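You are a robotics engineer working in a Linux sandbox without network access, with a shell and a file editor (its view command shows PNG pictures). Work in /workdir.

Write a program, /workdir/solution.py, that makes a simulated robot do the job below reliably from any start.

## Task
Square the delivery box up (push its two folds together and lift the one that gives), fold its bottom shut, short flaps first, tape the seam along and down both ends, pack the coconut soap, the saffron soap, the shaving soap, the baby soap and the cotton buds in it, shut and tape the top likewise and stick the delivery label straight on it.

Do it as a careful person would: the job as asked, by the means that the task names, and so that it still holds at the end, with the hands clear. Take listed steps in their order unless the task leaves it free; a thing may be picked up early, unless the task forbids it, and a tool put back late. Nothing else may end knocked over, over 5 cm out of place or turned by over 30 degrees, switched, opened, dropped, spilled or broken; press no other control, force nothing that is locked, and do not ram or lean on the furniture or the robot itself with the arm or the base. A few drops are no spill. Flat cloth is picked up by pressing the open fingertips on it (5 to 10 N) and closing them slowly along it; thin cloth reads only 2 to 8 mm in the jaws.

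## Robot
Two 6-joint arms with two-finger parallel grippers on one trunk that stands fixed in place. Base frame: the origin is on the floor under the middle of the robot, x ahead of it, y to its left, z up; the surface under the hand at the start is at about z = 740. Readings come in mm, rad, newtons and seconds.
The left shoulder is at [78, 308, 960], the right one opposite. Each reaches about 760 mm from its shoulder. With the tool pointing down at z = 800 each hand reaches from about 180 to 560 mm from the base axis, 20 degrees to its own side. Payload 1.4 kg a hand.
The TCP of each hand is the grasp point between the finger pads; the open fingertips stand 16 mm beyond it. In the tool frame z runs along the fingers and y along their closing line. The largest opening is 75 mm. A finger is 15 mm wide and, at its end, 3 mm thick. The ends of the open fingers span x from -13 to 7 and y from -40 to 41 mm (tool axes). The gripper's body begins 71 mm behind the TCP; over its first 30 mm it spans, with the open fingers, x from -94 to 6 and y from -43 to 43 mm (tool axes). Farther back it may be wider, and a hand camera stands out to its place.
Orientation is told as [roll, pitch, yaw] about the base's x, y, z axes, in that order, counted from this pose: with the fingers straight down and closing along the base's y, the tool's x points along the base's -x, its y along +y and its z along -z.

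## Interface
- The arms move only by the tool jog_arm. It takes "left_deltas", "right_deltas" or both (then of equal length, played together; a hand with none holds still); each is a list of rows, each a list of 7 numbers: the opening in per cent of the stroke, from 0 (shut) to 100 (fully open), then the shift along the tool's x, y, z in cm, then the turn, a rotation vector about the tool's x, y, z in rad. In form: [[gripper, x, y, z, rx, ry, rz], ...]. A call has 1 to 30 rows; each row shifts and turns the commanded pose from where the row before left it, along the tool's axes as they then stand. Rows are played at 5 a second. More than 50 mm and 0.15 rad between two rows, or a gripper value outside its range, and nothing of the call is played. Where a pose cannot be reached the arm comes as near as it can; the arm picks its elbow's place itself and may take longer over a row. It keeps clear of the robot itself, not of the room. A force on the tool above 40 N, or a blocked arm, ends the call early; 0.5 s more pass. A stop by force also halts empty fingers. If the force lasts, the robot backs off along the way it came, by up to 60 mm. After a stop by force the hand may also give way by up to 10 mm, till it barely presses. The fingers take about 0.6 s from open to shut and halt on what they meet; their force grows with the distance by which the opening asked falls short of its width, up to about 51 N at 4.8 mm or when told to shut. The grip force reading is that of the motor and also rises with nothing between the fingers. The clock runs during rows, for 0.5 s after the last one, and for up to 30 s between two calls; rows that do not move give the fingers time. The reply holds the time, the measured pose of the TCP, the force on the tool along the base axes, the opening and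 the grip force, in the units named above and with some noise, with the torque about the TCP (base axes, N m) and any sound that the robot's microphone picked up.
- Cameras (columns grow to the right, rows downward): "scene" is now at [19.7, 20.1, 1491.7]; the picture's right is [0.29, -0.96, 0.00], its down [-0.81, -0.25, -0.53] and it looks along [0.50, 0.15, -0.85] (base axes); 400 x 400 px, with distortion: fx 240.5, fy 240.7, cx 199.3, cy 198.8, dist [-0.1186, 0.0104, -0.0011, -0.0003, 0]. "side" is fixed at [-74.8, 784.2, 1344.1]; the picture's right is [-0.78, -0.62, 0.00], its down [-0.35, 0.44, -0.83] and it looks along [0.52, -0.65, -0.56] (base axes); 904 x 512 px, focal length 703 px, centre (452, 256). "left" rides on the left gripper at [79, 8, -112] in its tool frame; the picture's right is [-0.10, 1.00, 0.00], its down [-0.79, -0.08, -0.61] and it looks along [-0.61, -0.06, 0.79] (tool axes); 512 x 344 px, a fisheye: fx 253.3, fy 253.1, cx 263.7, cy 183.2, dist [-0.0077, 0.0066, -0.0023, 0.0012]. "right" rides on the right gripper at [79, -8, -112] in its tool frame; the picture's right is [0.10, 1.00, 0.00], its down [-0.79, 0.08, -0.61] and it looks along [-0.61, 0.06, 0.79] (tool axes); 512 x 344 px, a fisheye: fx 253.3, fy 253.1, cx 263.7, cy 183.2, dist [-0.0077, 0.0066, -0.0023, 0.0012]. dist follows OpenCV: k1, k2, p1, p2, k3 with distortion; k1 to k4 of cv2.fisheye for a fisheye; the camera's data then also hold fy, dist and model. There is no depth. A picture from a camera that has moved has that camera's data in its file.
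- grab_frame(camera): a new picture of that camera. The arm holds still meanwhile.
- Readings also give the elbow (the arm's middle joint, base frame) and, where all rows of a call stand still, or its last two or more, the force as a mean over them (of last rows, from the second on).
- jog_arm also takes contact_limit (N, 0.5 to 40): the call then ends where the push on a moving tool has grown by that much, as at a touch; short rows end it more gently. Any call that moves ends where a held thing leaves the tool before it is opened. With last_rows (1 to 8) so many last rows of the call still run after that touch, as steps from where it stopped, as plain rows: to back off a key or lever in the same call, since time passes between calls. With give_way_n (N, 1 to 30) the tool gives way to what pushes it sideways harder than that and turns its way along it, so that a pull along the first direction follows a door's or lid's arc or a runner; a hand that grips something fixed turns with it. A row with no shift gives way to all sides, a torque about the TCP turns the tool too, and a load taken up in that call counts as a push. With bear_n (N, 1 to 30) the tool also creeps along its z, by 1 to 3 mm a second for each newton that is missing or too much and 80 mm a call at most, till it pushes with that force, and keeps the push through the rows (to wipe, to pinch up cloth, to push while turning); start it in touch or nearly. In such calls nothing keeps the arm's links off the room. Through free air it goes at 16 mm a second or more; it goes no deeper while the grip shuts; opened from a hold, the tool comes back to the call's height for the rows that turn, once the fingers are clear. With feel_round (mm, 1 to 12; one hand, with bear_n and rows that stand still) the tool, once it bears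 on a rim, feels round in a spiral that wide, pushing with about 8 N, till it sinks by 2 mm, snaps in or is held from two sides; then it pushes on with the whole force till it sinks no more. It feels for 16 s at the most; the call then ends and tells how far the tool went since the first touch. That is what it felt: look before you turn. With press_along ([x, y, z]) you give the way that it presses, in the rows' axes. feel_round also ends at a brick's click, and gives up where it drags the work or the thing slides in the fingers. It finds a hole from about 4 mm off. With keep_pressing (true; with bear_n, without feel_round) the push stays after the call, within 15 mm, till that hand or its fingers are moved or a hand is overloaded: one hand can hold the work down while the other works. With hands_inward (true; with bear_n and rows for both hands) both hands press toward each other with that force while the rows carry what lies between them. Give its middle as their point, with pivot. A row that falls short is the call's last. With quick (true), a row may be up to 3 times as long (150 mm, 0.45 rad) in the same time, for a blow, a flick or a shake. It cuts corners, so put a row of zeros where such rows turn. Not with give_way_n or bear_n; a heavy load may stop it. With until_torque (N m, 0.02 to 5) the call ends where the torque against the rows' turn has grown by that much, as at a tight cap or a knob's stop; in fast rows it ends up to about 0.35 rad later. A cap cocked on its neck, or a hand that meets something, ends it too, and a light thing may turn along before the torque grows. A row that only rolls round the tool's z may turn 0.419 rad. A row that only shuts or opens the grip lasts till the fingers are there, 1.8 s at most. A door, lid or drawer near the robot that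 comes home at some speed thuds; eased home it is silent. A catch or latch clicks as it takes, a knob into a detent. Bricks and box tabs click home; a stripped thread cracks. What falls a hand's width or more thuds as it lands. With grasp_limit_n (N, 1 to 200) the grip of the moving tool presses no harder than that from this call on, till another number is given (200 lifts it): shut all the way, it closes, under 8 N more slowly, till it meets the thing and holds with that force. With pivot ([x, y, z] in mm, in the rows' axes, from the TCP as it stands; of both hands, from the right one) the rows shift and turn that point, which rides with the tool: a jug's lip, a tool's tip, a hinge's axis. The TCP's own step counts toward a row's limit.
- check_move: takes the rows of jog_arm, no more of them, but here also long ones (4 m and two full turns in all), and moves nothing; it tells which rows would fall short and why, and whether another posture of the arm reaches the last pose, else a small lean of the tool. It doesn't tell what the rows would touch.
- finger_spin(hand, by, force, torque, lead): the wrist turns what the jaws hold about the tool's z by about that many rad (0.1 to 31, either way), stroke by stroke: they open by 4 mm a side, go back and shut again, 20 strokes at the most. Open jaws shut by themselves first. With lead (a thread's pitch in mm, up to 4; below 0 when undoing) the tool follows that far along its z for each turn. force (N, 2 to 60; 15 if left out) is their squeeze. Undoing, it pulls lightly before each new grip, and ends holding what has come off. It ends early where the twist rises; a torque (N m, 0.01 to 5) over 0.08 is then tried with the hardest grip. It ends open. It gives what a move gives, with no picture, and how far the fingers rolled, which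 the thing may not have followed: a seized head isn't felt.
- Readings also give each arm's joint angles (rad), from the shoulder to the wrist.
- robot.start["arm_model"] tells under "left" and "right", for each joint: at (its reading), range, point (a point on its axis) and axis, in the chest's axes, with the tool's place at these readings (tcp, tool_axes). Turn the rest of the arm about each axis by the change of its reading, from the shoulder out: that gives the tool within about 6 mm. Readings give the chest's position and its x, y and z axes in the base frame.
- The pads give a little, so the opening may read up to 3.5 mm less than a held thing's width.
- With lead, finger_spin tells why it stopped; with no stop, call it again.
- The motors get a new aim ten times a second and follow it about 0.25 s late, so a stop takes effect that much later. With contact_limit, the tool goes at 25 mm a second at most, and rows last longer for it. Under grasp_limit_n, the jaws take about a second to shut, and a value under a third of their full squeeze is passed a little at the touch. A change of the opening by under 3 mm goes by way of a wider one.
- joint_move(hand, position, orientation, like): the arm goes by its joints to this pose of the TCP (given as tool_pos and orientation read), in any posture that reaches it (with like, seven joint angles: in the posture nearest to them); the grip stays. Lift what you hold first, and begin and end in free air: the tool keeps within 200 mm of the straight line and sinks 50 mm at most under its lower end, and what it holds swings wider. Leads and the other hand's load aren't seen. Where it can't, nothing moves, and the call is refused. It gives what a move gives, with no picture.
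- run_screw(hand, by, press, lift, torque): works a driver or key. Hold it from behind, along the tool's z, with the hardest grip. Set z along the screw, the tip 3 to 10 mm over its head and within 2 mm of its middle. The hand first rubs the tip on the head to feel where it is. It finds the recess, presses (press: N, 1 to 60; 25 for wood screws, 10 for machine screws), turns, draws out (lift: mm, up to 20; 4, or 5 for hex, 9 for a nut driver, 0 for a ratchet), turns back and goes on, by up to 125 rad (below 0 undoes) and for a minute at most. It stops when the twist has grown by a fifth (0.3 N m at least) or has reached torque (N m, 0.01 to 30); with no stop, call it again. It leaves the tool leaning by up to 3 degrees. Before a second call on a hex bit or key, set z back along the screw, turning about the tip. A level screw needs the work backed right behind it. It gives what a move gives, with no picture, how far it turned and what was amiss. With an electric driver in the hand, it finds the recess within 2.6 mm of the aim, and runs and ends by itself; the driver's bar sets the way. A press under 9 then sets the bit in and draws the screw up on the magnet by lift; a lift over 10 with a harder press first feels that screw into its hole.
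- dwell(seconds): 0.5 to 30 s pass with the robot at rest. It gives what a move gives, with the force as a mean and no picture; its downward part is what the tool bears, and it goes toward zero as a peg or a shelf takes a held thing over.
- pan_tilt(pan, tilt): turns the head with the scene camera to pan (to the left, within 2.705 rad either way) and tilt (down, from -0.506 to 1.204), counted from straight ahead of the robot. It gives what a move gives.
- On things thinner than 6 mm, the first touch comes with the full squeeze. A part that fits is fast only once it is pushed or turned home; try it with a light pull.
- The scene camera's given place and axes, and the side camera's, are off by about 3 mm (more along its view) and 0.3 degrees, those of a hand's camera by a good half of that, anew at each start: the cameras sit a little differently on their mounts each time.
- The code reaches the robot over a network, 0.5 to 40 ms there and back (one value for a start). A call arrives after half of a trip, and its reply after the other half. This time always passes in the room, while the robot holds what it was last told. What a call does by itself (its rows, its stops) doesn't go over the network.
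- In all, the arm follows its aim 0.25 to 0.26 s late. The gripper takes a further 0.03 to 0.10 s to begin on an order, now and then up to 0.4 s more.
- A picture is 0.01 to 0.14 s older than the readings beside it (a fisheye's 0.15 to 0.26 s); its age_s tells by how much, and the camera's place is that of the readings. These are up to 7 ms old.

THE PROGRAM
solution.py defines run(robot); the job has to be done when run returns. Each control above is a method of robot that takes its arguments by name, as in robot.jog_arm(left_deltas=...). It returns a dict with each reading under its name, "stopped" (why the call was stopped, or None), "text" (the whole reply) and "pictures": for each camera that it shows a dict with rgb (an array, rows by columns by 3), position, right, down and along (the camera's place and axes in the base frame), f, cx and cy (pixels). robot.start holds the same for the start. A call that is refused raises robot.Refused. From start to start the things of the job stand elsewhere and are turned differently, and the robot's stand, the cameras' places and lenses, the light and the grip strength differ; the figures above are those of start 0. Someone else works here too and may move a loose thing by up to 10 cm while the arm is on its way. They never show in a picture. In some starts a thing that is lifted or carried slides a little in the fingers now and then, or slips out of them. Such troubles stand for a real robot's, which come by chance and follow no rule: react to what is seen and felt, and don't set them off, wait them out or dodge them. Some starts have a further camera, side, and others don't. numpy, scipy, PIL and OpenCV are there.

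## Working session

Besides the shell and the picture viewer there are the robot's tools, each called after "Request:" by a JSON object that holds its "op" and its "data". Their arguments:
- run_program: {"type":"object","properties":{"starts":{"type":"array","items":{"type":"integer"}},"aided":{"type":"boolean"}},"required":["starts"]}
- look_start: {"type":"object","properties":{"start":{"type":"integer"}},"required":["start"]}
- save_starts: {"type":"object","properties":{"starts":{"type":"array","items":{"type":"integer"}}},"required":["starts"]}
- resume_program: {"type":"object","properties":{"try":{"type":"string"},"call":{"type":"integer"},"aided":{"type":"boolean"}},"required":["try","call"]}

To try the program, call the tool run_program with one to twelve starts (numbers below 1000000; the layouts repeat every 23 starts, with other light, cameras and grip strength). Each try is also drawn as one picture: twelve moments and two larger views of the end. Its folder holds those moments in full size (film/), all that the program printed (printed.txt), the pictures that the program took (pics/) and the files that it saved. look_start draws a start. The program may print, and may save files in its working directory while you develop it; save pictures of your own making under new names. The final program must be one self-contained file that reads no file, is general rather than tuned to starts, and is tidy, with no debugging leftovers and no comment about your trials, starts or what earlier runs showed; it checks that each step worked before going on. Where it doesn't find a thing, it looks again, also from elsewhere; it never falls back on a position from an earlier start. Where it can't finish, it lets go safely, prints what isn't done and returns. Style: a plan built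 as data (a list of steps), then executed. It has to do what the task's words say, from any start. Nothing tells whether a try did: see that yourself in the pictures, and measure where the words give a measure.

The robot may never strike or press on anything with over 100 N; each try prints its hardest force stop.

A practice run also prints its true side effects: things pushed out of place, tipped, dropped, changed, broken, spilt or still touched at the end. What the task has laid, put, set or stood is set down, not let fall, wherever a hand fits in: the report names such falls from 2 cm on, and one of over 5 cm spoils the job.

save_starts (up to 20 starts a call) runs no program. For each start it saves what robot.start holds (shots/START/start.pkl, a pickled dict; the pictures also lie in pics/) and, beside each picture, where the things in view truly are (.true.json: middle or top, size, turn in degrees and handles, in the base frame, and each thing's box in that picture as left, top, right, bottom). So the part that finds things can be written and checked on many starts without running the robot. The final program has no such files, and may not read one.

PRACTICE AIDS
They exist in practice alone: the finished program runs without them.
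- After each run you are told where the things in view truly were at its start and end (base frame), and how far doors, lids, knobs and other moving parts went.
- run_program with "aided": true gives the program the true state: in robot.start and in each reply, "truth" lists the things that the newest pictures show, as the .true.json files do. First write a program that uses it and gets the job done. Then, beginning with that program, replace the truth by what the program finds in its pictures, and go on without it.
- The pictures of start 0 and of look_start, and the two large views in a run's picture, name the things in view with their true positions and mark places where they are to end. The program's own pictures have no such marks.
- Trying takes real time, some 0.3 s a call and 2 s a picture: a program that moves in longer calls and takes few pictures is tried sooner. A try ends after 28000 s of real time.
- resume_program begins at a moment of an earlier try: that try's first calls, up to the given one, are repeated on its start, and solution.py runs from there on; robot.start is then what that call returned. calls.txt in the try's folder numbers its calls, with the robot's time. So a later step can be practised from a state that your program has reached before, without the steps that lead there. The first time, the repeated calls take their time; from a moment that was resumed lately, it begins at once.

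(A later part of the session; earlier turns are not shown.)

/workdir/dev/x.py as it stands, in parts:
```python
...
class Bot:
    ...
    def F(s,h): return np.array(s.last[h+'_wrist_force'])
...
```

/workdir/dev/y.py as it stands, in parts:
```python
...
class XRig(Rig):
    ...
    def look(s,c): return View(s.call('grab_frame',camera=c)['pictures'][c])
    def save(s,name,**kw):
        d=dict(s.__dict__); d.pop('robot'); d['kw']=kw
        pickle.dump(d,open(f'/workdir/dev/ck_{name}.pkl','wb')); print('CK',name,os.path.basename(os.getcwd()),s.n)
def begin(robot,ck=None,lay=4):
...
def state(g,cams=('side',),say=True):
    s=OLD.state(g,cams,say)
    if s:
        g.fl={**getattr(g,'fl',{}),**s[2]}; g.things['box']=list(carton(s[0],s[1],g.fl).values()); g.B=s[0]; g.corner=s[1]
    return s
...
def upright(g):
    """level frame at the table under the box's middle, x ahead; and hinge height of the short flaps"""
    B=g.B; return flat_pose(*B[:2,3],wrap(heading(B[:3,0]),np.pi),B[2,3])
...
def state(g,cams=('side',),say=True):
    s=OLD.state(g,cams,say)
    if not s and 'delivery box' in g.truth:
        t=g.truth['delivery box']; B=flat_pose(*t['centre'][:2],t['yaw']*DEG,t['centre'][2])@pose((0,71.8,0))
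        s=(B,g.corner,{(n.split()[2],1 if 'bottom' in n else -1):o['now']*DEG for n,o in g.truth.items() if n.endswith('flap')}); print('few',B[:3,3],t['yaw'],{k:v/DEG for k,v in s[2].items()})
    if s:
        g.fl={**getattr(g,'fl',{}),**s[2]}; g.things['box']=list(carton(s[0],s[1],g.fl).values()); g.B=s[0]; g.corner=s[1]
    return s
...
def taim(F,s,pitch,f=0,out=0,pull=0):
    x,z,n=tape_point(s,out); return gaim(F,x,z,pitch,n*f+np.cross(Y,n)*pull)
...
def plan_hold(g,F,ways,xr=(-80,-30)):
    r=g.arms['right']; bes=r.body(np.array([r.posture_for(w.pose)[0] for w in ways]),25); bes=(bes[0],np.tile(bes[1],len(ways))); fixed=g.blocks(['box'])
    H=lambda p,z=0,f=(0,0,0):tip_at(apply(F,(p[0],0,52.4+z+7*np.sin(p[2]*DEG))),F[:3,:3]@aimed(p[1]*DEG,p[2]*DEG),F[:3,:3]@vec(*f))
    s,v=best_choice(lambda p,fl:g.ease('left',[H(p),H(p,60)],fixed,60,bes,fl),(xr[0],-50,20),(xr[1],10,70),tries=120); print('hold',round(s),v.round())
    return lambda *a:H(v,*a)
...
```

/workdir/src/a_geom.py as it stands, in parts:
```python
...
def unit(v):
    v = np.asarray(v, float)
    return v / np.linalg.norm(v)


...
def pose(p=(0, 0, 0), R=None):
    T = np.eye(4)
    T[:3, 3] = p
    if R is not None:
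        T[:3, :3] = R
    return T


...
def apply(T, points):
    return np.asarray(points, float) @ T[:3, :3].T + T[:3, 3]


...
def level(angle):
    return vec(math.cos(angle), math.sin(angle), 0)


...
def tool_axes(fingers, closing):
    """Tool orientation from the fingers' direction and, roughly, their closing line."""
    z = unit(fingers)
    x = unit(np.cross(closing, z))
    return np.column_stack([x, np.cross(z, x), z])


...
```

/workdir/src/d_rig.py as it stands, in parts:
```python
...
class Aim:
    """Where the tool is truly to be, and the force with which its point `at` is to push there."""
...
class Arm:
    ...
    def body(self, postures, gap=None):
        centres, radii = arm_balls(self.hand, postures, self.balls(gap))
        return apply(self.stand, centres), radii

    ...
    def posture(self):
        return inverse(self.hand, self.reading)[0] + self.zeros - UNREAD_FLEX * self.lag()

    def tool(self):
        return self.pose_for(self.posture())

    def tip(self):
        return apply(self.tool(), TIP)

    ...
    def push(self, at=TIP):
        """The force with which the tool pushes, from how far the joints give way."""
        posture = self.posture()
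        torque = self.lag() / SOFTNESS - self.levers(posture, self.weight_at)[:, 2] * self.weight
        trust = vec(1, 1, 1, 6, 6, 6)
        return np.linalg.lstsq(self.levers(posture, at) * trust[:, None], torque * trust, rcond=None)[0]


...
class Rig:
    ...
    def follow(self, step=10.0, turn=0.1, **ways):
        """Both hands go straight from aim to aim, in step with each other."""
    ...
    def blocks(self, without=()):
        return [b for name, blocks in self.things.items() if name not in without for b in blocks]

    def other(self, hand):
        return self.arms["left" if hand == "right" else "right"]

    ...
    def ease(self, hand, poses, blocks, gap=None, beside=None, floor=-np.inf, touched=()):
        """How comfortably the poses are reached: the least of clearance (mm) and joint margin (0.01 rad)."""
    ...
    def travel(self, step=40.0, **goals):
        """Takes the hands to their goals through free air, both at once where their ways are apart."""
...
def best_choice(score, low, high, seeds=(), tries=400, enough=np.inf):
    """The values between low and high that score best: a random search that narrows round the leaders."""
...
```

```bash
cd /workdir; cat dev/x.py; cat dev/cal1.py dev/sh.py dev/dry.py dev/truth.py dev/mont.py
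```

```text
"""experiment helpers (development only)"""
import sys,json,pickle,os,glob
sys.path.insert(0,'/workdir/src')
from a_geom import *
np.set_printoptions(precision=2,suppress=True,linewidth=200)
def load_view(png):
    d=json.load(open(png[:-4]+'.json')); d['rgb']=cv2.imread(png)[:,:,::-1].copy(); return View(d)
class Bot:
    def __init__(s,robot,cmd=None):
        s.r=robot; s.last=robot.start; s.n=0; s.log=[]
        s.cmd={h:s.meas(h) for h in SIDE}; s.grip={h:100. for h in SIDE}
        s.truth={t['name']:t for t in robot.start.get('truth',[])}
    def save(s,name,**kw):
        pickle.dump(dict(cmd=s.cmd,grip=s.grip,n=s.n,kw=kw),open(f'/workdir/dev/ck_{name}.pkl','wb')); print('CK',name,os.path.basename(os.getcwd()),s.n)
    def load(s,name):
        d=pickle.load(open(f'/workdir/dev/ck_{name}.pkl','rb')); s.cmd=d['cmd'];s.grip=d['grip'];s.n=d['n']; return d['kw']
    def meas(s,h):
        return pose(s.last[h+'_tool_pos'],Rotation.from_euler('xyz',s.last[h+'_orientation']).as_matrix()@np.diag([-1.,1,-1]))
    def q(s,h): return joints_from_reading(h,s.last[h+'_joint angles'])
    def F(s,h): return np.array(s.last[h+'_wrist_force'])
    def call(s,name,**kw):
        r=getattr(s.r,name)(**kw); s.n+=1
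        if 't' in r:
            s.last=r
        for t in r.get('truth',[]): s.truth[t['name']]=t
        odd=[l for l in r['text'].split('\n') if not l.startswith(('t:','left_','right_','chest','head','taken','stops so far')) and 'joints allow' not in l]
        if odd or r['stopped']: print('!',s.n,name,r['stopped'] or odd)
        return r
    def rec(s,**kw):
        s.log.append(dict(n=s.n,cmd={h:s.cmd[h].copy() for h in SIDE},last={k:v for k,v in s.last.items() if k not in('pictures','truth','text')},**kw)); pickle.dump(s.log,open('log.pkl','wb'))
    def look(s,c):
        r=s.call('grab_frame',camera=c); s.rec(cam=c,pic=r['pictures'][c],truth=r.get('truth')); return View(r['pictures'][c])
    def play(s,paths,**kw):
        """paths: hand -> list of (T,grip)"""
        n=max(len(p) for p in paths.values())
        for i in range(0,n,30):
            a={}
            for h,p in paths.items():
                rows=[]
                for k in range(i,min(n,i+30)):
                    T,g=p[min(k,len(p)-1)]; D=inv(s.cmd[h])@T
                    rows.append([float(g),*map(float,D[:3,3]/10),*map(float,rotvec(D))]); s.cmd[h]=T; s.grip[h]=g
                a[h+'_deltas']=rows
            r=s.call('jog_arm',**a,**kw)
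            if r['stopped'] or 'out of reach' in r['text']:
                for h in paths: s.cmd[h]=s.meas(h)
                s.rec(); return False
            s.rec()
        return True
    def go(s,step=25,turn=0.12,grip=None,joint=False,kw={},**t):
        t={h:([v] if isinstance(v,np.ndarray) else list(v)) for h,v in t.items()}
        paths={h:[] for h in t}; cur={h:s.cmd[h] for h in t}
        for k in range(max(map(len,t.values()))):
            nxt={h:t[h][min(k,len(t[h])-1)] for h in t}
            for h in t:
                q,m=inverse(h,nxt[h])
                if m<0: print('UNREACHABLE',h,q,m)
            f={h:((lambda u,a=inverse(h,cur[h])[0],b=inverse(h,nxt[h])[0],h=h:forward(h,a+u*(b-a))) if joint else (lambda u,a=cur[h],b=nxt[h]:blend(a,b,u))) for h in t}
            n=1
            for h in t:
                P=[f[h](u) for u in np.linspace(0,1,11)]
                d=np.array([apart(a,b) for a,b in zip(P,P[1:])]).max(0)*10
                n=max(n,int(np.ceil(max(d[0]/step,d[1]/turn)-1e-6)))
            for h in t:
                g=s.grip[h] if grip is None else (grip.get(h,s.grip[h]) if isinstance(grip,dict) else grip)
                paths[h]+=[(f[h]((i+1)/n),g) for i in range(n)]
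            cur=nxt
        return s.play(paths,**kw)
    def setgrip(s,kw={},**g): return s.play({h:[(s.cmd[h],v)]*2 for h,v in g.items()},**kw)
    def box(s):
        o=[]
        for n,t in sorted(s.truth.items()):
            if n=='delivery box': o.append(f"box {t['centre']} yaw {t['yaw']} tilt {t['tilt']}")
            elif n.startswith('delivery box') and 'now' in t: o.append(''.join(w[0] for w in n.split()[2:])+f"={t['now']:.0f}")
        return ' '.join(o)
def rectify(v,T,xr,yr,res=1.0):
    xs=np.arange(xr[0],xr[1],res);ys=np.arange(yr[1],yr[0],-res)
    G=np.stack([*np.meshgrid(xs,ys),np.zeros((len(ys),len(xs)))],-1)
    uv=v.project(apply(T,G)).astype(np.float32)
    return cv2.remap(np.ascontiguousarray(v.rgb[:,:,::-1]),uv[...,0],uv[...,1],cv2.INTER_CUBIC)
def grid(im,xr,yr,res,step=50):
    for x in range(int(np.ceil(xr[0]/step))*step,xr[1],step):
        u=int((x-xr[0])/res); im[::4,u]=(0,255,255); cv2.putText(im,str(x),(u+2,im.shape[0]-4),0,0.4,(0,255,255))
    for y in range(int(np.ceil((yr[0]+1)/step))*step,yr[1],step):
        w=int((yr[1]-y)/res); im[w,::4]=(0,255,255); cv2.putText(im,str(y),(2,w-2),0,0.4,(0,255,255))
    return im
from mont import mont
CAL={}
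def to_read(h,T):
    dq,D=CAL[h]; return forward(h,inverse(h,T@inv(D))[0]-dq)
def to_true(h,T):
    dq,D=CAL[h]; return forward(h,inverse(h,T)[0]+dq)@D
def tgo(b,**k):
    for h in SIDE:
        if h in k:
            L=[k[h]] if isinstance(k[h],np.ndarray) else k[h]
            for T in L:
                q,m=inverse(h,T)
                if m<0: print('UNREACH true',h,q,m)
            k[h]=[to_read(h,T) for T in L]
    return b.go(**k)
PARK={h:pose((230,SIDE[h]*520,1030),aimed(SIDE[h]*0.9,0.5)) for h in SIDE}
COMP=1/vec(90,90,90,10,10,9)
LOAD={h:None for h in SIDE}
def setcal(h,dq,b):
    B=pose(arm_base(h)); CAL[h]=(vec(*dq)*DEG,B@pose(b[:3],rot(vec(*b[3:],0)*DEG,1))@inv(B))
def cal4():
    setcal('left',(0.24,0.5,-0.04,-2.65,-0.09,-0.25),(-11.8,-1,-0.55,0.29,-0.72))
    setcal('right',(-0.17,0.63,-0.09,-2.1,0.6,-4.1),(-9.7,0.8,-0.24,-0.15,-0.65))
def to_read(h,T):
    F=None
    if isinstance(T,tuple): T,F,at=(*T,vec(0,0,12))[:3]
    dq,B=CAL[h]; q,m=inverse(h,inv(B)@T); W=np.zeros(6)
    if F is not None: W+=np.r_[F,np.cross(T[:3,:3]@at,F)]/1000
    if LOAD[h]: F=Z*LOAD[h][0]; W+=np.r_[F,np.cross(T[:3,:3]@LOAD[h][1],F)]/1000
    if m<0: print('UNREACH true',h,q,m)
    return forward(h,q-dq+COMP*(jacobian(h,q).T@W))
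def to_true(h,T):
    dq,B=CAL[h]; return B@forward(h,inverse(h,T)[0]+dq)
def tgo(b,**k):
    for h in SIDE:
        if h in k: k[h]=[to_read(h,T) for T in (k[h] if isinstance(k[h],list) else [k[h]])]
    return b.go(**k)
def tip(p,R): return pose(p,R)@pose((0,0,-16))
def tipof(b,h): return apply(to_true(h,b.meas(h)),[0,0,16])
def sheet(run,cam='side',crop=None,cols=4,scale=1,sel=slice(None),out='view/a.jpg'):
    F=sorted(glob.glob(f'/workdir/runs/{run}*/pics/*_{cam}.png'))[1:][sel]
    ims=[cv2.imread(f) for f in F]
    if crop: ims=[i[crop[1]:crop[3],crop[0]:crop[2]] for i in ims]
    mont(ims,'/workdir/'+out,cols,scale,[os.path.basename(f)[:-4] for f in F])
CAMT={h:pose((79,8*SIDE[h],-112),Rotation.from_matrix(np.column_stack([(-0.1*SIDE[h],1,0),(-0.79,-0.08*SIDE[h],-0.61),(-0.61,-0.06*SIDE[h],0.79)])).as_matrix()) for h in SIDE}
GG=pose((-48,-17.5,-5),tool_axes((0,0,-1),(0,-1,0)))
def gunat(p,pitch,yaw=0):
    R=rot(Z,yaw*DEG)@rot(Y,pitch*DEG)@np.column_stack([X,Z,-Y])
    return pose(p,R)@pose((-141,50,0))@GG
from b_model import *
def boxstate(things):
    """pose (z toward the bottom), corner, flaps from a truth list"""
    t={o['name'][13:]:o for o in things if o['name'].startswith('delivery box')}
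    c=[(180-o['now'] if n.startswith('back') else o['now']) for n,o in t.items() if n.endswith('wall')]
    corner=np.mean(c)*DEG if c else 90*DEG
    fl={(n.split()[0],1 if 'bottom' in n else -1):o['now']*DEG for n,o in t.items() if n.endswith('flap')}
    B=carton(np.eye(4),corner,fl); W=wall_frames(corner); A=[];P=[]
    for n,o in t.items():
        if n=='': A.append(B['front'][0][:3,3]);P.append(o['centre'])
        elif n.endswith('wall'): A.append(B[n.split()[0]][0][:3,3]);P.append(o['centre'])
        elif n.endswith('flap'):
            w=n.split()[0];e=1 if 'bottom' in n else -1
            A.append(apply(W[w],[0,-CARD/2,e*HALF_HEIGHT[w]]));P.append(o['pivot']);A.append(B[w,e][0][:3,3]);P.append(o['centre'])
    if len(A)<4: return None
    A,P=np.array(A),np.array(P); R=Rotation.align_vectors(P-P.mean(0),A-A.mean(0))[0].as_matrix()
    return pose(P.mean(0)-R@A.mean(0),R),corner,fl
def state(b,cams=('side',),say=True):
    b.truth={}
    for c in cams: b.look(c)
    s=boxstate(b.truth.values())
    if s and say: print(b.n,'box',s[0][:3,3].round(0),'x',s[0][:3,0].round(2),'z',s[0][:3,2].round(2),'c %.1f'%(s[1]/DEG),' '.join(f"{w[0]}{'b' if e>0 else 't'}={a/DEG:.0f}" for (w,e),a in sorted(s[2].items(),key=lambda k:(-k[0][1],k[0][0]))))
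    return s
def force(b,h,at=(0,0,12)):
    """push of the tool from the joints' deflection"""
    q=inverse(h,b.meas(h))[0]; tau=(inverse(h,b.cmd[h])[0]-q)/COMP; J=jacobian(h,q); R=b.meas(h)[:3,:3]
    def A(at): return np.array([J.T@np.r_[f,np.cross(R@at,f)]/1000 for f in np.eye(3)]).T
    if LOAD[h]: tau=tau-A(LOAD[h][1])@Z*LOAD[h][0]
    w=1/vec(1,1,1,.15,.15,.15); return np.linalg.lstsq(A(vec(*at))*w[:,None],tau*w,rcond=None)[0].round(1)
def quarter(b,T,xy,hx,hz,f=4,p0={'left':70,'right':50},be=35,cams=('side',),shear=0):
    """T: frame at the box's middle with y across the long walls"""
    c=T[:3,3].copy(); yaw=heading(T[:3,1])-np.pi/2
    def W(h,d,out,f,lift=0):
        s=SIDE[h]; u=d/90; z=740+hx*np.sin(d*DEG)+hz*np.cos(d*DEG)+lift
        B=flat_pose(*(c[:2]*(1-u)+vec(*xy)*u),yaw*(1-u),z)
        return (B@tip(vec(0,s*(73.6+out+4),0),rot(Y,-(p0[h]-d)*DEG)@rot(X,-s*(90-be)*DEG)@aimed(0,0,-90*DEG)),-s*B[:3,1]*f)
    tgo(b,joint=True,grip=100,**{h:W(h,0,40,0) for h in SIDE})
    tgo(b,step=6,**{h:[W(h,0,0,0),W(h,0,0,f)] for h in SIDE}); state(b,cams); print([(tipof(b,h),force(b,h)) for h in SIDE])
    tgo(b,step=10,**{h:[W(h,d,0,f,10) for d in range(0,46,5)] for h in SIDE}); state(b,cams)
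    tgo(b,step=10,**{h:[W(h,d,0,f,10) for d in range(50,91,5)]+[W(h,90,0,f,0)] for h in SIDE}); state(b,cams)
    tgo(b,step=6,**{h:[W(h,90,0,0),W(h,90,40,0)] for h in SIDE}); return state(b,cams)
from c_body import *
def layout_blocks(l,goods=True):
    B=[(pose((500,0,690)),vec(500,1000,50)),block(np.eye(4),(-70,-430,835),(195,430,895)),(flat_pose(*l['feeder'][:2],l['feeder'][2]*DEG,777.5),vec(60,59,37.5))]
    G=flat_pose(*l['gun'][:2],l['gun'][2]*DEG,769); B+=[block(G,(-153,-29,-15),(-20,-6,15)),block(G,(-20,-63,-29),(154,63,29))]
    S={'coconut soap':(76,30,52),'saffron soap':(76,30,52),'shaving soap':(56,34,40),'baby soap':(70,28,48),'cotton buds':(80,36,44)}
    if goods:
        for n,g in l['goods'].items(): B.append((flat_pose(g[0],g[1],g[2]*DEG,740+S[n][2]/2),vec(*S[n])/2))
    return B
import sys; sys.path.insert(0,'/workdir/dev')
from x import *
from b_model import *
def cardness(v):
    f=cv2.GaussianBlur(v.rgb.astype(np.float32),(0,0),0.7)+12
    a=np.log(f[...,0]/f[...,2]); r=np.log(f[...,0]/f[...,1])
    return (np.clip((a-0.15)/0.3,0,1)*np.clip((0.6-r)/0.15,0,1)).astype(np.float32)
def D(p): return pose(p[:3],rot(p[3:]/300,1))
def locate(v,blocks):
    P=cardness(v); img=v.rgb.astype(np.float32)
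    o=Outline(v,blocks); o.keep(o.outer)
    ri=v.local_rays(o.pixels-4*o.normals); ro=v.local_rays(o.pixels+4*o.normals)
    g=np.arange(-7,7.1,0.8)*DEG; W=np.array([(a,b,c) for a in g for b in g for c in np.arange(-6,6.1,2)*DEG])
    Rs=Rotation.from_rotvec(W).as_matrix(); Pb=cv2.GaussianBlur(P,(0,0),2)
    sc=(sample(Pb,v.pixels(ri@Rs))-sample(Pb,v.pixels(ro@Rs))).mean(1)
    v.pose=v.pose@pose(R=Rs[sc.argmax()])
    for R in (10,6,3,2.5):
        o=Outline(v,blocks); o.keep(o.outer); s=np.arange(-R-3,R+3.01,0.25)
        px=o.pixels[:,None]+s[:,None]*o.normals[:,None]
        I=sample(img,px); c=I[...,0]-I[...,2]*1.0
        gr=-ndimage.gaussian_filter1d(c,3,axis=1,order=1)[:,12:-12]*sample(P,px)[:,:-24]*v.usable(px)[:,24:]
        k=gr.argmax(1); ok=gr.max(1)>1.5; tgt=o.pixels+s[12:-12][k][:,None]*o.normals
        pts=apply(inv(v.pose),o.points(blocks))
        f=lambda p:((v.pixels(apply(inv(D(p)),pts))-tgt)*o.normals).sum(1)[ok]
        r=least_squares(f,np.zeros(6),loss='cauchy',f_scale=R/5); v.pose=v.pose@D(r.x)
    H=r.jac.T@r.jac
    return o,tgt[ok],np.median(abs(r.fun)),H
if __name__=='__main__':
  out={};ims=[]
  for run,c in (('004_start4',(410,130)),('004_start8',(460,-70))):
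    L=[e for e in pickle.load(open(f'runs/{run}/log.pkl','rb')) if 'cam' in e]
    T=flat_pose(*c,-90*DEG,746.3)@pose(R=rot(X,-90*DEG))@pose(R=rot(Z,np.pi))@pose(R=rot(Y,np.pi))
    T=pose(T[:3,3],np.column_stack([-Y,Z,-X]))
    blocks=list(carton(T,FLAT).values())
    for h in SIDE:
        E=[e for e in L if e['cam']==h]
        m=np.percentile([e['pic']['rgb'].mean(2) for e in E],85,axis=0)<75
        m=cv2.dilate(m.astype(np.uint8),np.ones((9,9)))>0
        for e in E:
            v=View(e['pic']); v.hidden=m; P0=v.pose.copy()
            o,tgt,res,H=locate(v,blocks)
            l=e['last']; M=pose(l[h+'_tool_pos'],Rotation.from_euler('xyz',l[h+'_orientation']).as_matrix()@np.diag([-1.,1,-1]))
            Tt=v.pose@inv(P0)@M; q=joints_from_reading(h,l[h+'_joint angles']); sd=np.sqrt(np.diag(np.linalg.pinv(H)))[3:].max()*0.4/300/DEG
            if run[-1]=='4' and sd<0.2: print(h,len(tgt),round(res,2),round(sd,2),Tt[:3,3]-M[:3,3],(inverse(h,Tt)[0]-inverse(h,M)[0])/DEG,q)
            out.setdefault((run,h),[]).append(dict(q=inverse(h,M)[0],M=M,P0=P0,P=v.pose,H=H,res=res,sd=sd,last=l))
            im=v.rgb[:,:,::-1].copy()
            for p in o.pixels: cv2.circle(im,(int(p[0]+.5),int(p[1]+.5)),1,(0,255,0),-1)
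            ims.append(im)
  pickle.dump(out,open('dev/cal1.pkl','wb')); mont(ims[20:26],'view/a.jpg',3)
import sys; sys.path.insert(0,'/workdir/dev')
from x import *
run=sorted(os.listdir('/workdir/runs'))[-1]
a=dict(cam='side',crop=(280,30,680,380),cols=4,scale=1,sel=slice(None),run=run)
for s in sys.argv[1:]:
    k,v=s.split('='); a[k]=v if k in('cam','run','out') else eval(v)
sheet(**a)
import sys,re; sys.path.insert(0,'/workdir/dev'); sys.path.insert(0,'/workdir')
import y,solution
solution.run(y.Dry(re.search(r"begin\(robot,'(\w+)'",open('/workdir/solution.py').read()).group(1)))
import json,glob,sys
def truth(s):
    d={}
    for f in sorted(glob.glob(f'/workdir/shots/{s}/pics/000_*.true.json')):
        for t in json.load(open(f))['things']:
            t=dict(t); t.pop('box',None); d[t['name']]=t
    return d
if __name__=='__main__':
    for s in sys.argv[1:]:
        print('---',s)
        for n,t in sorted(truth(s).items()):
            print(n,{k:v for k,v in t.items() if k!='name'})
import sys,cv2,numpy as np
def mont(files,out,cols,scale=1.0,labels=None):
    ims=[cv2.imread(f) if isinstance(f,str) else f for f in files]
    ims=[cv2.resize(i,None,fx=scale,fy=scale,interpolation=cv2.INTER_AREA if scale<1 else cv2.INTER_CUBIC) for i in ims]
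    h=max(i.shape[0] for i in ims);w=max(i.shape[1] for i in ims)
    rows=(len(ims)+cols-1)//cols
    M=np.zeros((rows*h,cols*w,3),np.uint8)
    for k,i in enumerate(ims):
        i=i.copy()
        l=labels[k] if labels else (files[k][-28:] if isinstance(files[k],str) else str(k))
        cv2.putText(i,l,(4,14),0,0.45,(0,0,0),3);cv2.putText(i,l,(4,14),0,0.45,(0,255,255),1)
        M[k//cols*h:k//cols*h+i.shape[0],k%cols*w:k%cols*w+i.shape[1]]=i
    cv2.imwrite(out,M)
if __name__=='__main__':
    mont(sys.argv[4:],sys.argv[1],int(sys.argv[2]),float(sys.argv[3]))
```

View /workdir/start0/pics/000_side.png

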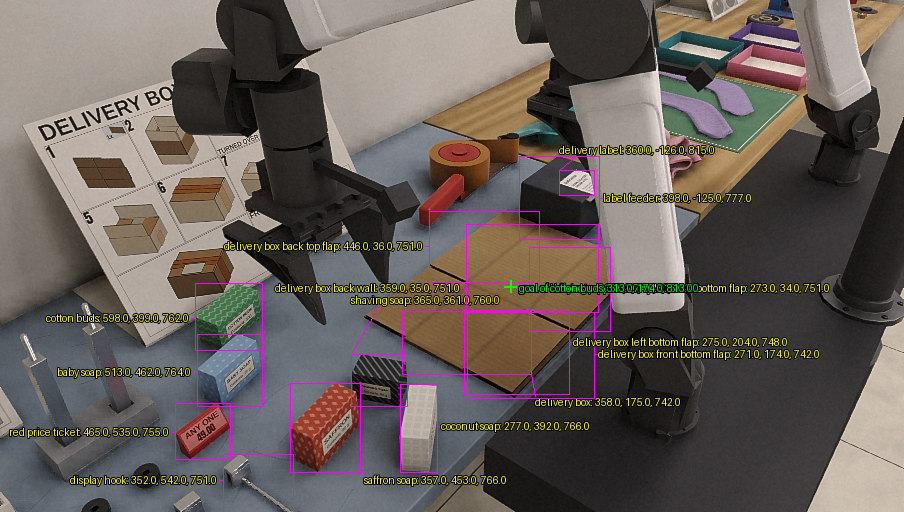

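```bash
cd /workdir; cat >> dev/y.py <<'EOF'
CAMT=OLD.CAMT
def view_pose(g,h,target,az,el,dist,tries=200):
    o=g.other(h); bes=o.body(o.posture()); fixed=g.blocks()
    def P(v):
        d=level(v[0]*DEG)*np.cos(v[1]*DEG)+Z*np.sin(v[1]*DEG)
        return pose(target+d*v[2],tool_axes(-d,-Z)@rot(Z,v[3]*DEG)@rot(X,v[4]*DEG)@rot(Y,v[5]*DEG))@inv(CAMT[h])
    s,v=best_choice(lambda v,fl:g.ease(h,[P(v)],fixed,None,bes,fl),(az[0],el[0],dist[0],-120,-20,-25),(az[1],el[1],dist[1],120,0,25),tries=tries,enough=30); print('view',round(s),v.round())
    return P(v)
def slide(g,h,aims,F=None,most=12,gain=1.0):
    a=g.arms[h]
    for A in aims:
        f=a.push(A.at)
        if A.push.any(): n=unit(A.push); f=f-n*(f@n)
        f=f*min(gain,most/max(1e-6,np.linalg.norm(f)))
        g.follow(6,**{h:Aim(A.pose,A.push+f,A.at)})
        if F is not None: print('    want',apply(inv(F)@A.pose,A.at).round(),'is',apply(inv(F)@a.tool(),A.at).round(1),(a.push(A.at)@F[:3,:3]).round(1))
EOF
cat > solution.py <<'EOF'
import sys; sys.path.insert(0,'/workdir/dev')
from y import *
def run(robot):
    g=begin(robot,'gunfar'); cams=('side','scene'); F=upright(g)
    g.arms['left'].opening=75
    g.travel(left=view_pose(g,'left',apply(F,(104,0,10)),(25,55),(15,45),(170,260),600)); g.look('left')
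    slide(g,'right',[taim(F,-175,88,0,15)]*2+[taim(F,-175,88,4),taim(F,-175,88,8)],F); g.look('left')
    slide(g,'right',[taim(F,s,88,8) for s in (-165,-155,-145,-135)],F); g.look('left')
    slide(g,'right',[taim(F,-130,88,0,o) for o in (10,20,30)],F); g.look('left'); state(g,cams)
EOF
python3 dev/dry.py | tail -20
```

```text
view 2 [ 43.  37. 201. -68.  -8. -25.]
    want [131.   0.   1.] is [132.1   1.5   2.5] [-0.5 -0.3 -3.8]
    want [131.   0.   1.] is [130.5   0.6   1.5] [-0.5 -0.3 -3.8]
    want [116.   0.   1.] is [62.  -9.  -8.6] [-0.7 -0.3 -3.9]
    want [116.   0.   1.] is [  2.9 -26.4 -13.5] [-0.9 -0.4 -3.9]
    want [116.   0.  11.] is [  2.9 -26.4  -3.5] [-0.9 -0.3 -3.9]
    want [116.   0.  21.] is [  3.1 -26.1   7. ] [-0.9 -0.3 -4. ]
    want [116.   0.  31.] is [  3.3 -25.8  17.4] [-0.9 -0.3 -4. ]
    want [116.   0.  41.] is [  3.5 -25.5  27.8] [-1.  -0.3 -4. ]
    want [126.   0.  46.] is [118.1  -1.   43.6] [-0.5 -0.3 -3.9]
    want [136.   0.  46.] is [135.    0.5  46.3] [-0.5 -0.3 -3.9]
    want [146.   0.  46.] is [145.4   0.7  46.5] [-0.5 -0.3 -3.9]
```

Request:
{"op": "resume_program", "data": {"try": "034_start4", "call": 129, "aided": true}}

```text
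start 4: the program ran to its end; ended at 270 s after 18 calls; force stops 0; side effects: order gun is still touched; picture: runs/035_start4/film.png
truly, at the start (base frame, mm): delivery box middle [410.0, 200.0, 742.0], turned -90.0 degrees; coconut soap middle [316.0, 441.0, 766.0], turned 145.0 degrees; delivery box inside top [365.0, 200.0, 813.0], turned -90.0 degrees; saffron soap middle [543.0, 493.0, 766.0], turned 148.0 degrees; shaving soap middle [514.0, 339.0, 760.0], turned 90.0 degrees; baby soap middle [582.0, 207.0, 764.0], turned 98.0 degrees; cotton buds middle [578.0, 395.0, 762.0], turned -89.0 degrees; delivery label middle [313.0, -135.0, 815.0], turned -90.0 degrees; delivery box back bottom flap middle [324.0, 60.0, 751.0], turned to 0.0 degrees (shut 90.0, open 0.0); label feeder middle [351.0, -135.0, 777.0], turned -90.0 degrees; delivery box back wall middle [410.0, 60.0, 751.0], turned to 178.0 degrees (shut 90.0, open 0.0); delivery box front bottom flap middle [324.0, 200.0, 742.0], turned to 0.0 degrees (shut 90.0, open 0.0); delivery box left bottom flap middle [328.0, 230.0, 748.0], turned to 0.0 degrees (shut 90.0, open 0.0); delivery box back top flap middle [496.0, 60.0, 751.0], turned to 0.0 degrees (shut 90.0, open 0.0); delivery box left wall middle [410.0, 230.0, 748.0], turned to 2.0 degrees (shut 90.0, open 0.0); display hook middle [352.0, 542.0, 751.0], turned -87.0 degrees
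truly, at the end (base frame, mm): delivery box middle [277.0, 139.0, 861.0], turned -30.0 degrees; coconut soap middle [316.0, 441.0, 766.0], turned 145.0 degrees; saffron soap middle [543.0, 493.0, 766.0], turned 148.0 degrees; shaving soap middle [514.0, 339.0, 760.0], turned 90.0 degrees; baby soap middle [582.0, 207.0, 764.0], turned 98.0 degrees; cotton buds middle [578.0, 395.0, 762.0], turned -89.0 degrees; delivery label middle [313.0, -135.0, 815.0], turned -90.0 degrees; red tape gun middle [588.0, 90.0, 1051.0], turned -94.0 degrees; delivery box leaflet middle [739.0, 245.0, 873.0], turned -90.0 degrees; delivery box right wall middle [402.0, 150.0, 861.0], turned to 88.9 degrees (shut 90.0, open 0.0); delivery box right top flap middle [401.0, 151.0, 779.0], turned to 1.2 degrees (shut 90.0, open 0.0); delivery box right bottom flap middle [371.0, 168.0, 910.0], turned to 87.7 degrees (shut 90.0, open 0.0); delivery box back wall middle [350.0, 263.0, 861.0], turned to 91.1 degrees (shut 90.0, open 0.0); delivery box back bottom flap middle [336.0, 238.0, 934.0], turned to 53.0 degrees (shut 90.0, open 0.0); delivery box back top flap middle [350.0, 263.0, 775.0], turned to -0.2 degrees (shut 90.0, open 0.0); delivery box front bottom flap middle [291.0, 163.0, 934.0], turned to 53.0 degrees (shut 90.0, open 0.0)
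truly, parts that move: delivery box back bottom flap turns from 90 (shut) to 0 (open) degrees: 0 at the start, 0 to 90.3 on the way, 53 at the end; delivery box back wall turns from 90 (shut) to 0 (open) degrees: 178 at the start, 91.1 to 178 on the way, 91.1 at the end; delivery box front bottom flap turns from 90 (shut) to 0 (open) degrees: 0 at the start, -1.4 to 90.3 on the way, 53 at the end; delivery box left bottom flap turns from 90 (shut) to 0 (open) degrees: 0 at the start, 0 to 90 on the way, 87.9 at the end; delivery box back top flap turns from 90 (shut) to 0 (open) degrees: 0 at the start, -0.2 to 0 on the way, -0.2 at the end; delivery box left wall turns from 90 (shut) to 0 (open) degrees: 2 at the start, 2 to 88.9 on the way, 88.7 at the end; delivery box right bottom flap turns from 90 (shut) to 0 (open) degrees: 85.5 at the start, 85.5 to 90 on the way, 87.7 at the end; delivery box right wall turns from 90 (shut) to 0 (open) degrees: 88.7 at the start, 88.5 to 88.9 on the way, 88.9 at the end
view 2 [ 43.  37. 201. -68.  -8. -25.]
    want [131.   0.   1.] is [127.6   0.5   0.3] [ 0.2 -1.3  1.3]
    want [131.   0.   1.] is [130.8  -1.2  -1.1] [ 0.2 -1.9  1.4]
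    want [116.   0.   1.] is [ 62.6 -13.5 -14.6] [ 0.1 -1.6  1.6]
    want [116.   0.   1.] is [  7.2 -26.7 -13.5] [ 0.2 -1.   1.3]
    want [116.   0.  11.] is [  6.2 -27.5  -8.1] [ 0.4 -0.9  1.7]
    want [116.   0.  21.] is [  6.3 -22.4   8.4] [ 0.6 -1.2  1.6]
    want [116.   0.  31.] is [  5.2 -23.3  20.5] [ 0.5 -1.   1.3]
    want [116.   0.  41.] is [  3.7 -26.   26.2] [ 0.6 -1.2  1.4]
    want [126.   0.  46.] is [129.3  -4.1  49.5] [ 0.1 -0.2  0.2]
    want [136.   0.  46.] is [133.8  -3.9  44.4] [-0.1  0.1 -0. ]
    want [146.   0.  46.] is [140.7  -1.9  43.6] [ 0.1 -0.4  0. ]
147 box [313. 201. 861.] x [ 0.87 -0.49 -0.  ] z [ 0. -0.  1.] c 88.9 bb=53 fb=53 rb=88 bt=-0 rt=1
```

```bash
cd /workdir; cat > solution.py <<'EOF'
import sys; sys.path.insert(0,'/workdir/dev')
from y import *
def run(robot):
    g=begin(robot,'gunfar'); cams=('side','scene'); F=upright(g)
    H=plan_hold(g,F,[taim(F,s,85) for s in (-170,-100,-30)],(-55,-50))
    g.arms['left'].opening=56; g.travel(left=H(60))
    slide(g,'left',[H(z) for z in (50,40,34,28,22,16,10,5,0,0,-2)],F,30); state(g,cams); g.save('hold')
    slide(g,'right',[taim(F,-175,88,0,15)]*2+[taim(F,-175,88,4),taim(F,-175,88,8)],F); state(g,cams)
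    slide(g,'right',[taim(F,s,88,8) for s in (-165,-155,-145,-135)],F); state(g,cams); g.save('far')
    slide(g,'right',[taim(F,-130,88,0,o) for o in (10,20,30,40,50,60)],F); state(g,cams)
EOF
python3 dev/dry.py | grep -v want
```

```text
hold 53 [-55. -21.  49.]
```

Request:
{"op": "resume_program", "data": {"try": "034_start4", "call": 129, "aided": true}}

```text
start 4: the program ran to its end; ended at 278 s after 34 calls; force stops 0; side effects: order carton back bottom is still touched; order carton front bottom is still touched; order gun is still touched; picture: runs/036_start4/film.png
truly, at the start (base frame, mm): delivery box middle [410.0, 200.0, 742.0], turned -90.0 degrees; coconut soap middle [316.0, 441.0, 766.0], turned 145.0 degrees; delivery box inside top [365.0, 200.0, 813.0], turned -90.0 degrees; saffron soap middle [543.0, 493.0, 766.0], turned 148.0 degrees; shaving soap middle [514.0, 339.0, 760.0], turned 90.0 degrees; baby soap middle [582.0, 207.0, 764.0], turned 98.0 degrees; cotton buds middle [578.0, 395.0, 762.0], turned -89.0 degrees; delivery label middle [313.0, -135.0, 815.0], turned -90.0 degrees; delivery box back bottom flap middle [324.0, 60.0, 751.0], turned to 0.0 degrees (shut 90.0, open 0.0); label feeder middle [351.0, -135.0, 777.0], turned -90.0 degrees; delivery box back wall middle [410.0, 60.0, 751.0], turned to 178.0 degrees (shut 90.0, open 0.0); delivery box front bottom flap middle [324.0, 200.0, 742.0], turned to 0.0 degrees (shut 90.0, open 0.0); delivery box left bottom flap middle [328.0, 230.0, 748.0], turned to 0.0 degrees (shut 90.0, open 0.0); delivery box back top flap middle [496.0, 60.0, 751.0], turned to 0.0 degrees (shut 90.0, open 0.0); delivery box left wall middle [410.0, 230.0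, 748.0], turned to 2.0 degrees (shut 90.0, open 0.0); display hook middle [352.0, 542.0, 751.0], turned -87.0 degrees
truly, at the end (base frame, mm): delivery box middle [310.0, 128.0, 861.0], turned -26.0 degrees; coconut soap middle [316.0, 441.0, 766.0], turned 145.0 degrees; delivery box inside top [341.0, 192.0, 906.0], turned -26.0 degrees; saffron soap middle [543.0, 493.0, 766.0], turned 148.0 degrees; shaving soap middle [514.0, 339.0, 760.0], turned 90.0 degrees; baby soap middle [582.0, 207.0, 764.0], turned 98.0 degrees; cotton buds middle [578.0, 395.0, 762.0], turned -89.0 degrees; delivery label middle [313.0, -135.0, 815.0], turned -90.0 degrees; delivery box back bottom flap middle [363.0, 222.0, 914.0], turned to 87.3 degrees (shut 90.0, open 0.0); delivery box front bottom flap middle [325.0, 160.0, 913.0], turned to 88.6 degrees (shut 90.0, open 0.0); delivery box right bottom flap middle [404.0, 163.0, 908.0], turned to 89.6 degrees (shut 90.0, open 0.0); red tape gun middle [615.0, 77.0, 1049.0], turned -102.0 degrees; delivery box left bottom flap middle [284.0, 218.0, 908.0], turned to 89.6 degrees (shut 90.0, open 0.0); delivery box back wall middle [378.0, 254.0, 861.0], turned to 92.8 degrees (shut 90.0, open 0.0); delivery box right wall middle [435.0, 146.0, 861.0], turned to 87.2 degrees (shut 90.0, open 0.0); delivery box left wall middle [252.0, 236.0, 861.0], turned to 87.2 degrees (shut 90.0, open 0.0)
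truly, parts that move: delivery box back bottom flap turns from 90 (shut) to 0 (open) degrees: 0 at the start, 0 to 87.3 on the way, 87.3 at the end; delivery box back wall turns from 90 (shut) to 0 (open) degrees: 178 at the start, 91.3 to 178 on the way, 92.8 at the end; delivery box front bottom flap turns from 90 (shut) to 0 (open) degrees: 0 at the start, 0 to 88.6 on the way, 88.6 at the end; delivery box left bottom flap turns from 90 (shut) to 0 (open) degrees: 0 at the start, 0 to 89.6 on the way, 89.6 at the end; delivery box back top flap turns from 90 (shut) to 0 (open) degrees: 0 at the start, 0 to 0 on the way, 0 at the end; delivery box left wall turns from 90 (shut) to 0 (open) degrees: 2 at the start, 2 to 88.7 on the way, 87.2 at the end; delivery box right bottom flap turns from 90 (shut) to 0 (open) degrees: 87.9 at the start, 87.9 to 89.6 on the way, 89.6 at the end; delivery box right wall turns from 90 (shut) to 0 (open) degrees: 88.7 at the start, 87.2 to 88.7 on the way, 87.2 at the end
hold 53 [-55. -21.  49.]
    want [-55.  -0. 108.] is [-56.4   1.4 108.8] [ 2.3 -0.7 -2.3]
    want [-55.  -0.  98.] is [-55.1   2.5  96.3] [ 1.5 -0.4 -1.8]
    want [-55.  -0.  92.] is [-55.2   1.7  92.3] [ 2.  -0.5 -2.4]
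    want [-55.  -0.  86.] is [-53.2   1.9  87.6] [ 1.4 -0.5 -2.7]
    want [-55.  -0.  80.] is [-51.9   1.2  82.6] [ 0.5 -0.3 -2.8]
    want [-55.  -0.  74.] is [-51.7   1.6  78.4] [ 0.5 -0.3 -3.9]
    want [-55.  -0.  68.] is [-51.    2.4  74. ] [ 1.6 -0.6 -6. ]
    want [-55.  -0.  63.] is [-49.    2.2  68.8] [ 1.  -0.5 -6.6]
    want [-55.  -0.  58.] is [-49.3   3.5  64.6] [ 1.1 -0.7 -8.1]
    want [-55.  -0.  58.] is [-50.9   3.4  63. ] [ 1.5 -1.1 -9.5]
    want [-55.  -0.  56.] is [-51.4   2.6  59.6] [  1.7  -1.3 -10.3]
143 box [417. 163. 861.] x [ 0.92 -0.38  0.  ] z [-0. -0.  1.] c 88.7 bb=86 fb=88 lb=90 rb=90 lt=0
CK hold 036_start4 143
    want [131.   0.   1.] is [127.3  -1.9   0.7] [ 0.1 -0.1  0.7]
    want [131.   0.   1.] is [131.6  -2.3  -1.1] [ 0.1 -0.4  0.6]
    want [116.   0.   1.] is [96.7 -6.9 -4.5] [-2.6  0.4 -0. ]
    want [116.   0.   1.] is [ 36.8 -15.6  -9.7] [-2.6  0.4 -0.3]
149 box [344. 191. 861.] x [ 0.9  -0.44  0.  ] z [-0. -0.  1.] c 87.2 bb=87 fb=88 lb=90 rb=90
    want [116.   0.  11.] is [ 35.4 -17.2  -8.1] [-2.2 -0.9  0.8]
    want [116.   0.  21.] is [ 35.4 -19.2   0.2] [-1.9 -0.9  2. ]
    want [116.   0.  31.] is [ 35.1 -15.5  20.4] [-1.9 -1.1  1.8]
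    want [116.   0.  41.] is [ 35.5 -15.7  28.3] [-1.8 -1.5  1.9]
155 box [344. 191. 861.] x [ 0.9  -0.44 -0.  ] z [ 0. -0.  1.] c 87.2 bb=87 fb=88 lb=90 rb=90
CK far 036_start4 155
    want [126.   0.  46.] is [99.6 -4.5 52.9] [ 0.1  0.6 -0.4]
    want [136.   0.  46.] is [132.4  -4.2  41.3] [ 0.1  0.7 -0.3]
    want [146.   0.  46.] is [142.8  -0.5  45.6] [ 0.   0.2 -0.2]
    want [156.   0.  46.] is [151.9  -2.7  43. ] [ 0.  -0.1 -0.1]
    want [166.   0.  46.] is [161.7  -4.1  42.2] [-0.1 -0.3  0. ]
    want [176.   0.  46.] is [168.2  -3.4  43.1] [ 0.1 -0.4 -0.1]
163 box [344. 191. 861.] x [ 0.9  -0.44 -0.  ] z [ 0. -0.  1.] c 87.2 bb=87 fb=89 lb=90 rb=90
```

```bash
cd /workdir; python3 dev/sh.py 'crop=(250,0,700,350)' cols=2 scale=1.3
```

```text
(no output)
```

View /workdir/view/a.jpg

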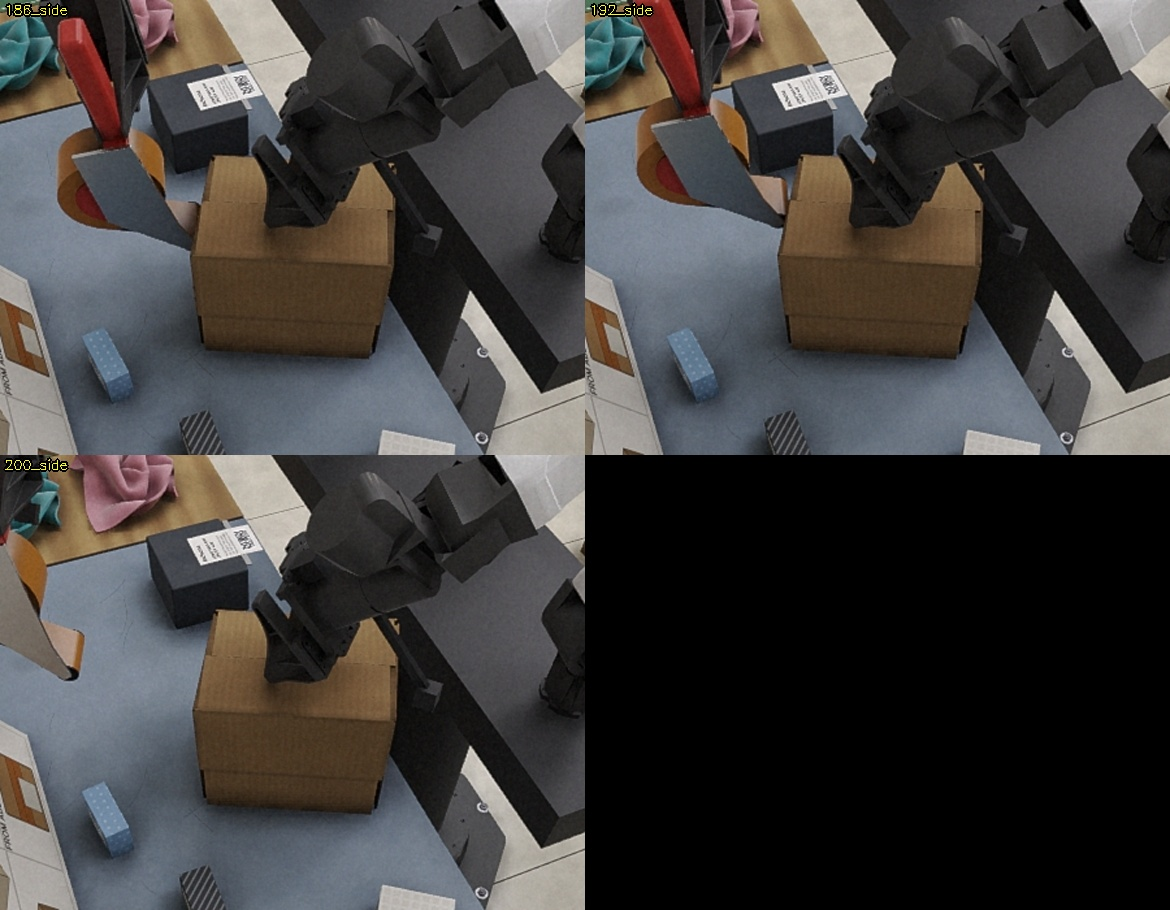

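```bash
cd /workdir; cat >> dev/y.py <<'EOF'
def roll(g,F,aims,hold=None,most=12,gain=1.0):
    a=g.arms['right']; l=g.arms['left']
    for A in aims:
        f=a.push(A.at)
        if A.push.any(): n=unit(A.push); f=f-n*(f@n)
        f=A.push+f*min(gain,most/max(1e-6,np.linalg.norm(f)))
        w=dict(right=Aim(A.pose,f,A.at))
        if hold is not None: w['left']=Aim(hold.pose,hold.push-f*(1,1,0))
        g.follow(6,**w)
        print('    want',apply(inv(F)@A.pose,A.at).round(),'is',apply(inv(F)@a.tool(),A.at).round(),(a.push(A.at)@F[:3,:3]).round(1),*([] if hold is None else ['L',apply(inv(F),l.tip()).round(),(l.push()@F[:3,:3]).round()]))
EOF
cat > solution.py <<'EOF'
import sys; sys.path.insert(0,'/workdir/dev')
from y import *
def run(robot):
    g=begin(robot,'hold'); cams=('side','scene'); F=upright(g)
    H=Aim(g.arms['left'].aim.pose,(0,0,-22)); g.follow(left=H)
    roll(g,F,[taim(F,-175,88,0,15)]*2+[taim(F,-175,88,f) for f in (2,5,8,10)],H); state(g,cams); g.save('far0',H=H)
    roll(g,F,[taim(F,s,88,10) for s in (-165,-155,-145,-135,-135)],H); state(g,cams); g.save('far',H=H)
    roll(g,F,[taim(F,-135,88,f) for f in (5,1)]+[taim(F,-130,88,0,o) for o in (10,20,30,40,50,60)],H); state(g,cams)
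EOF
python3 dev/dry.py | grep -v want
```

```text
(no output)
```

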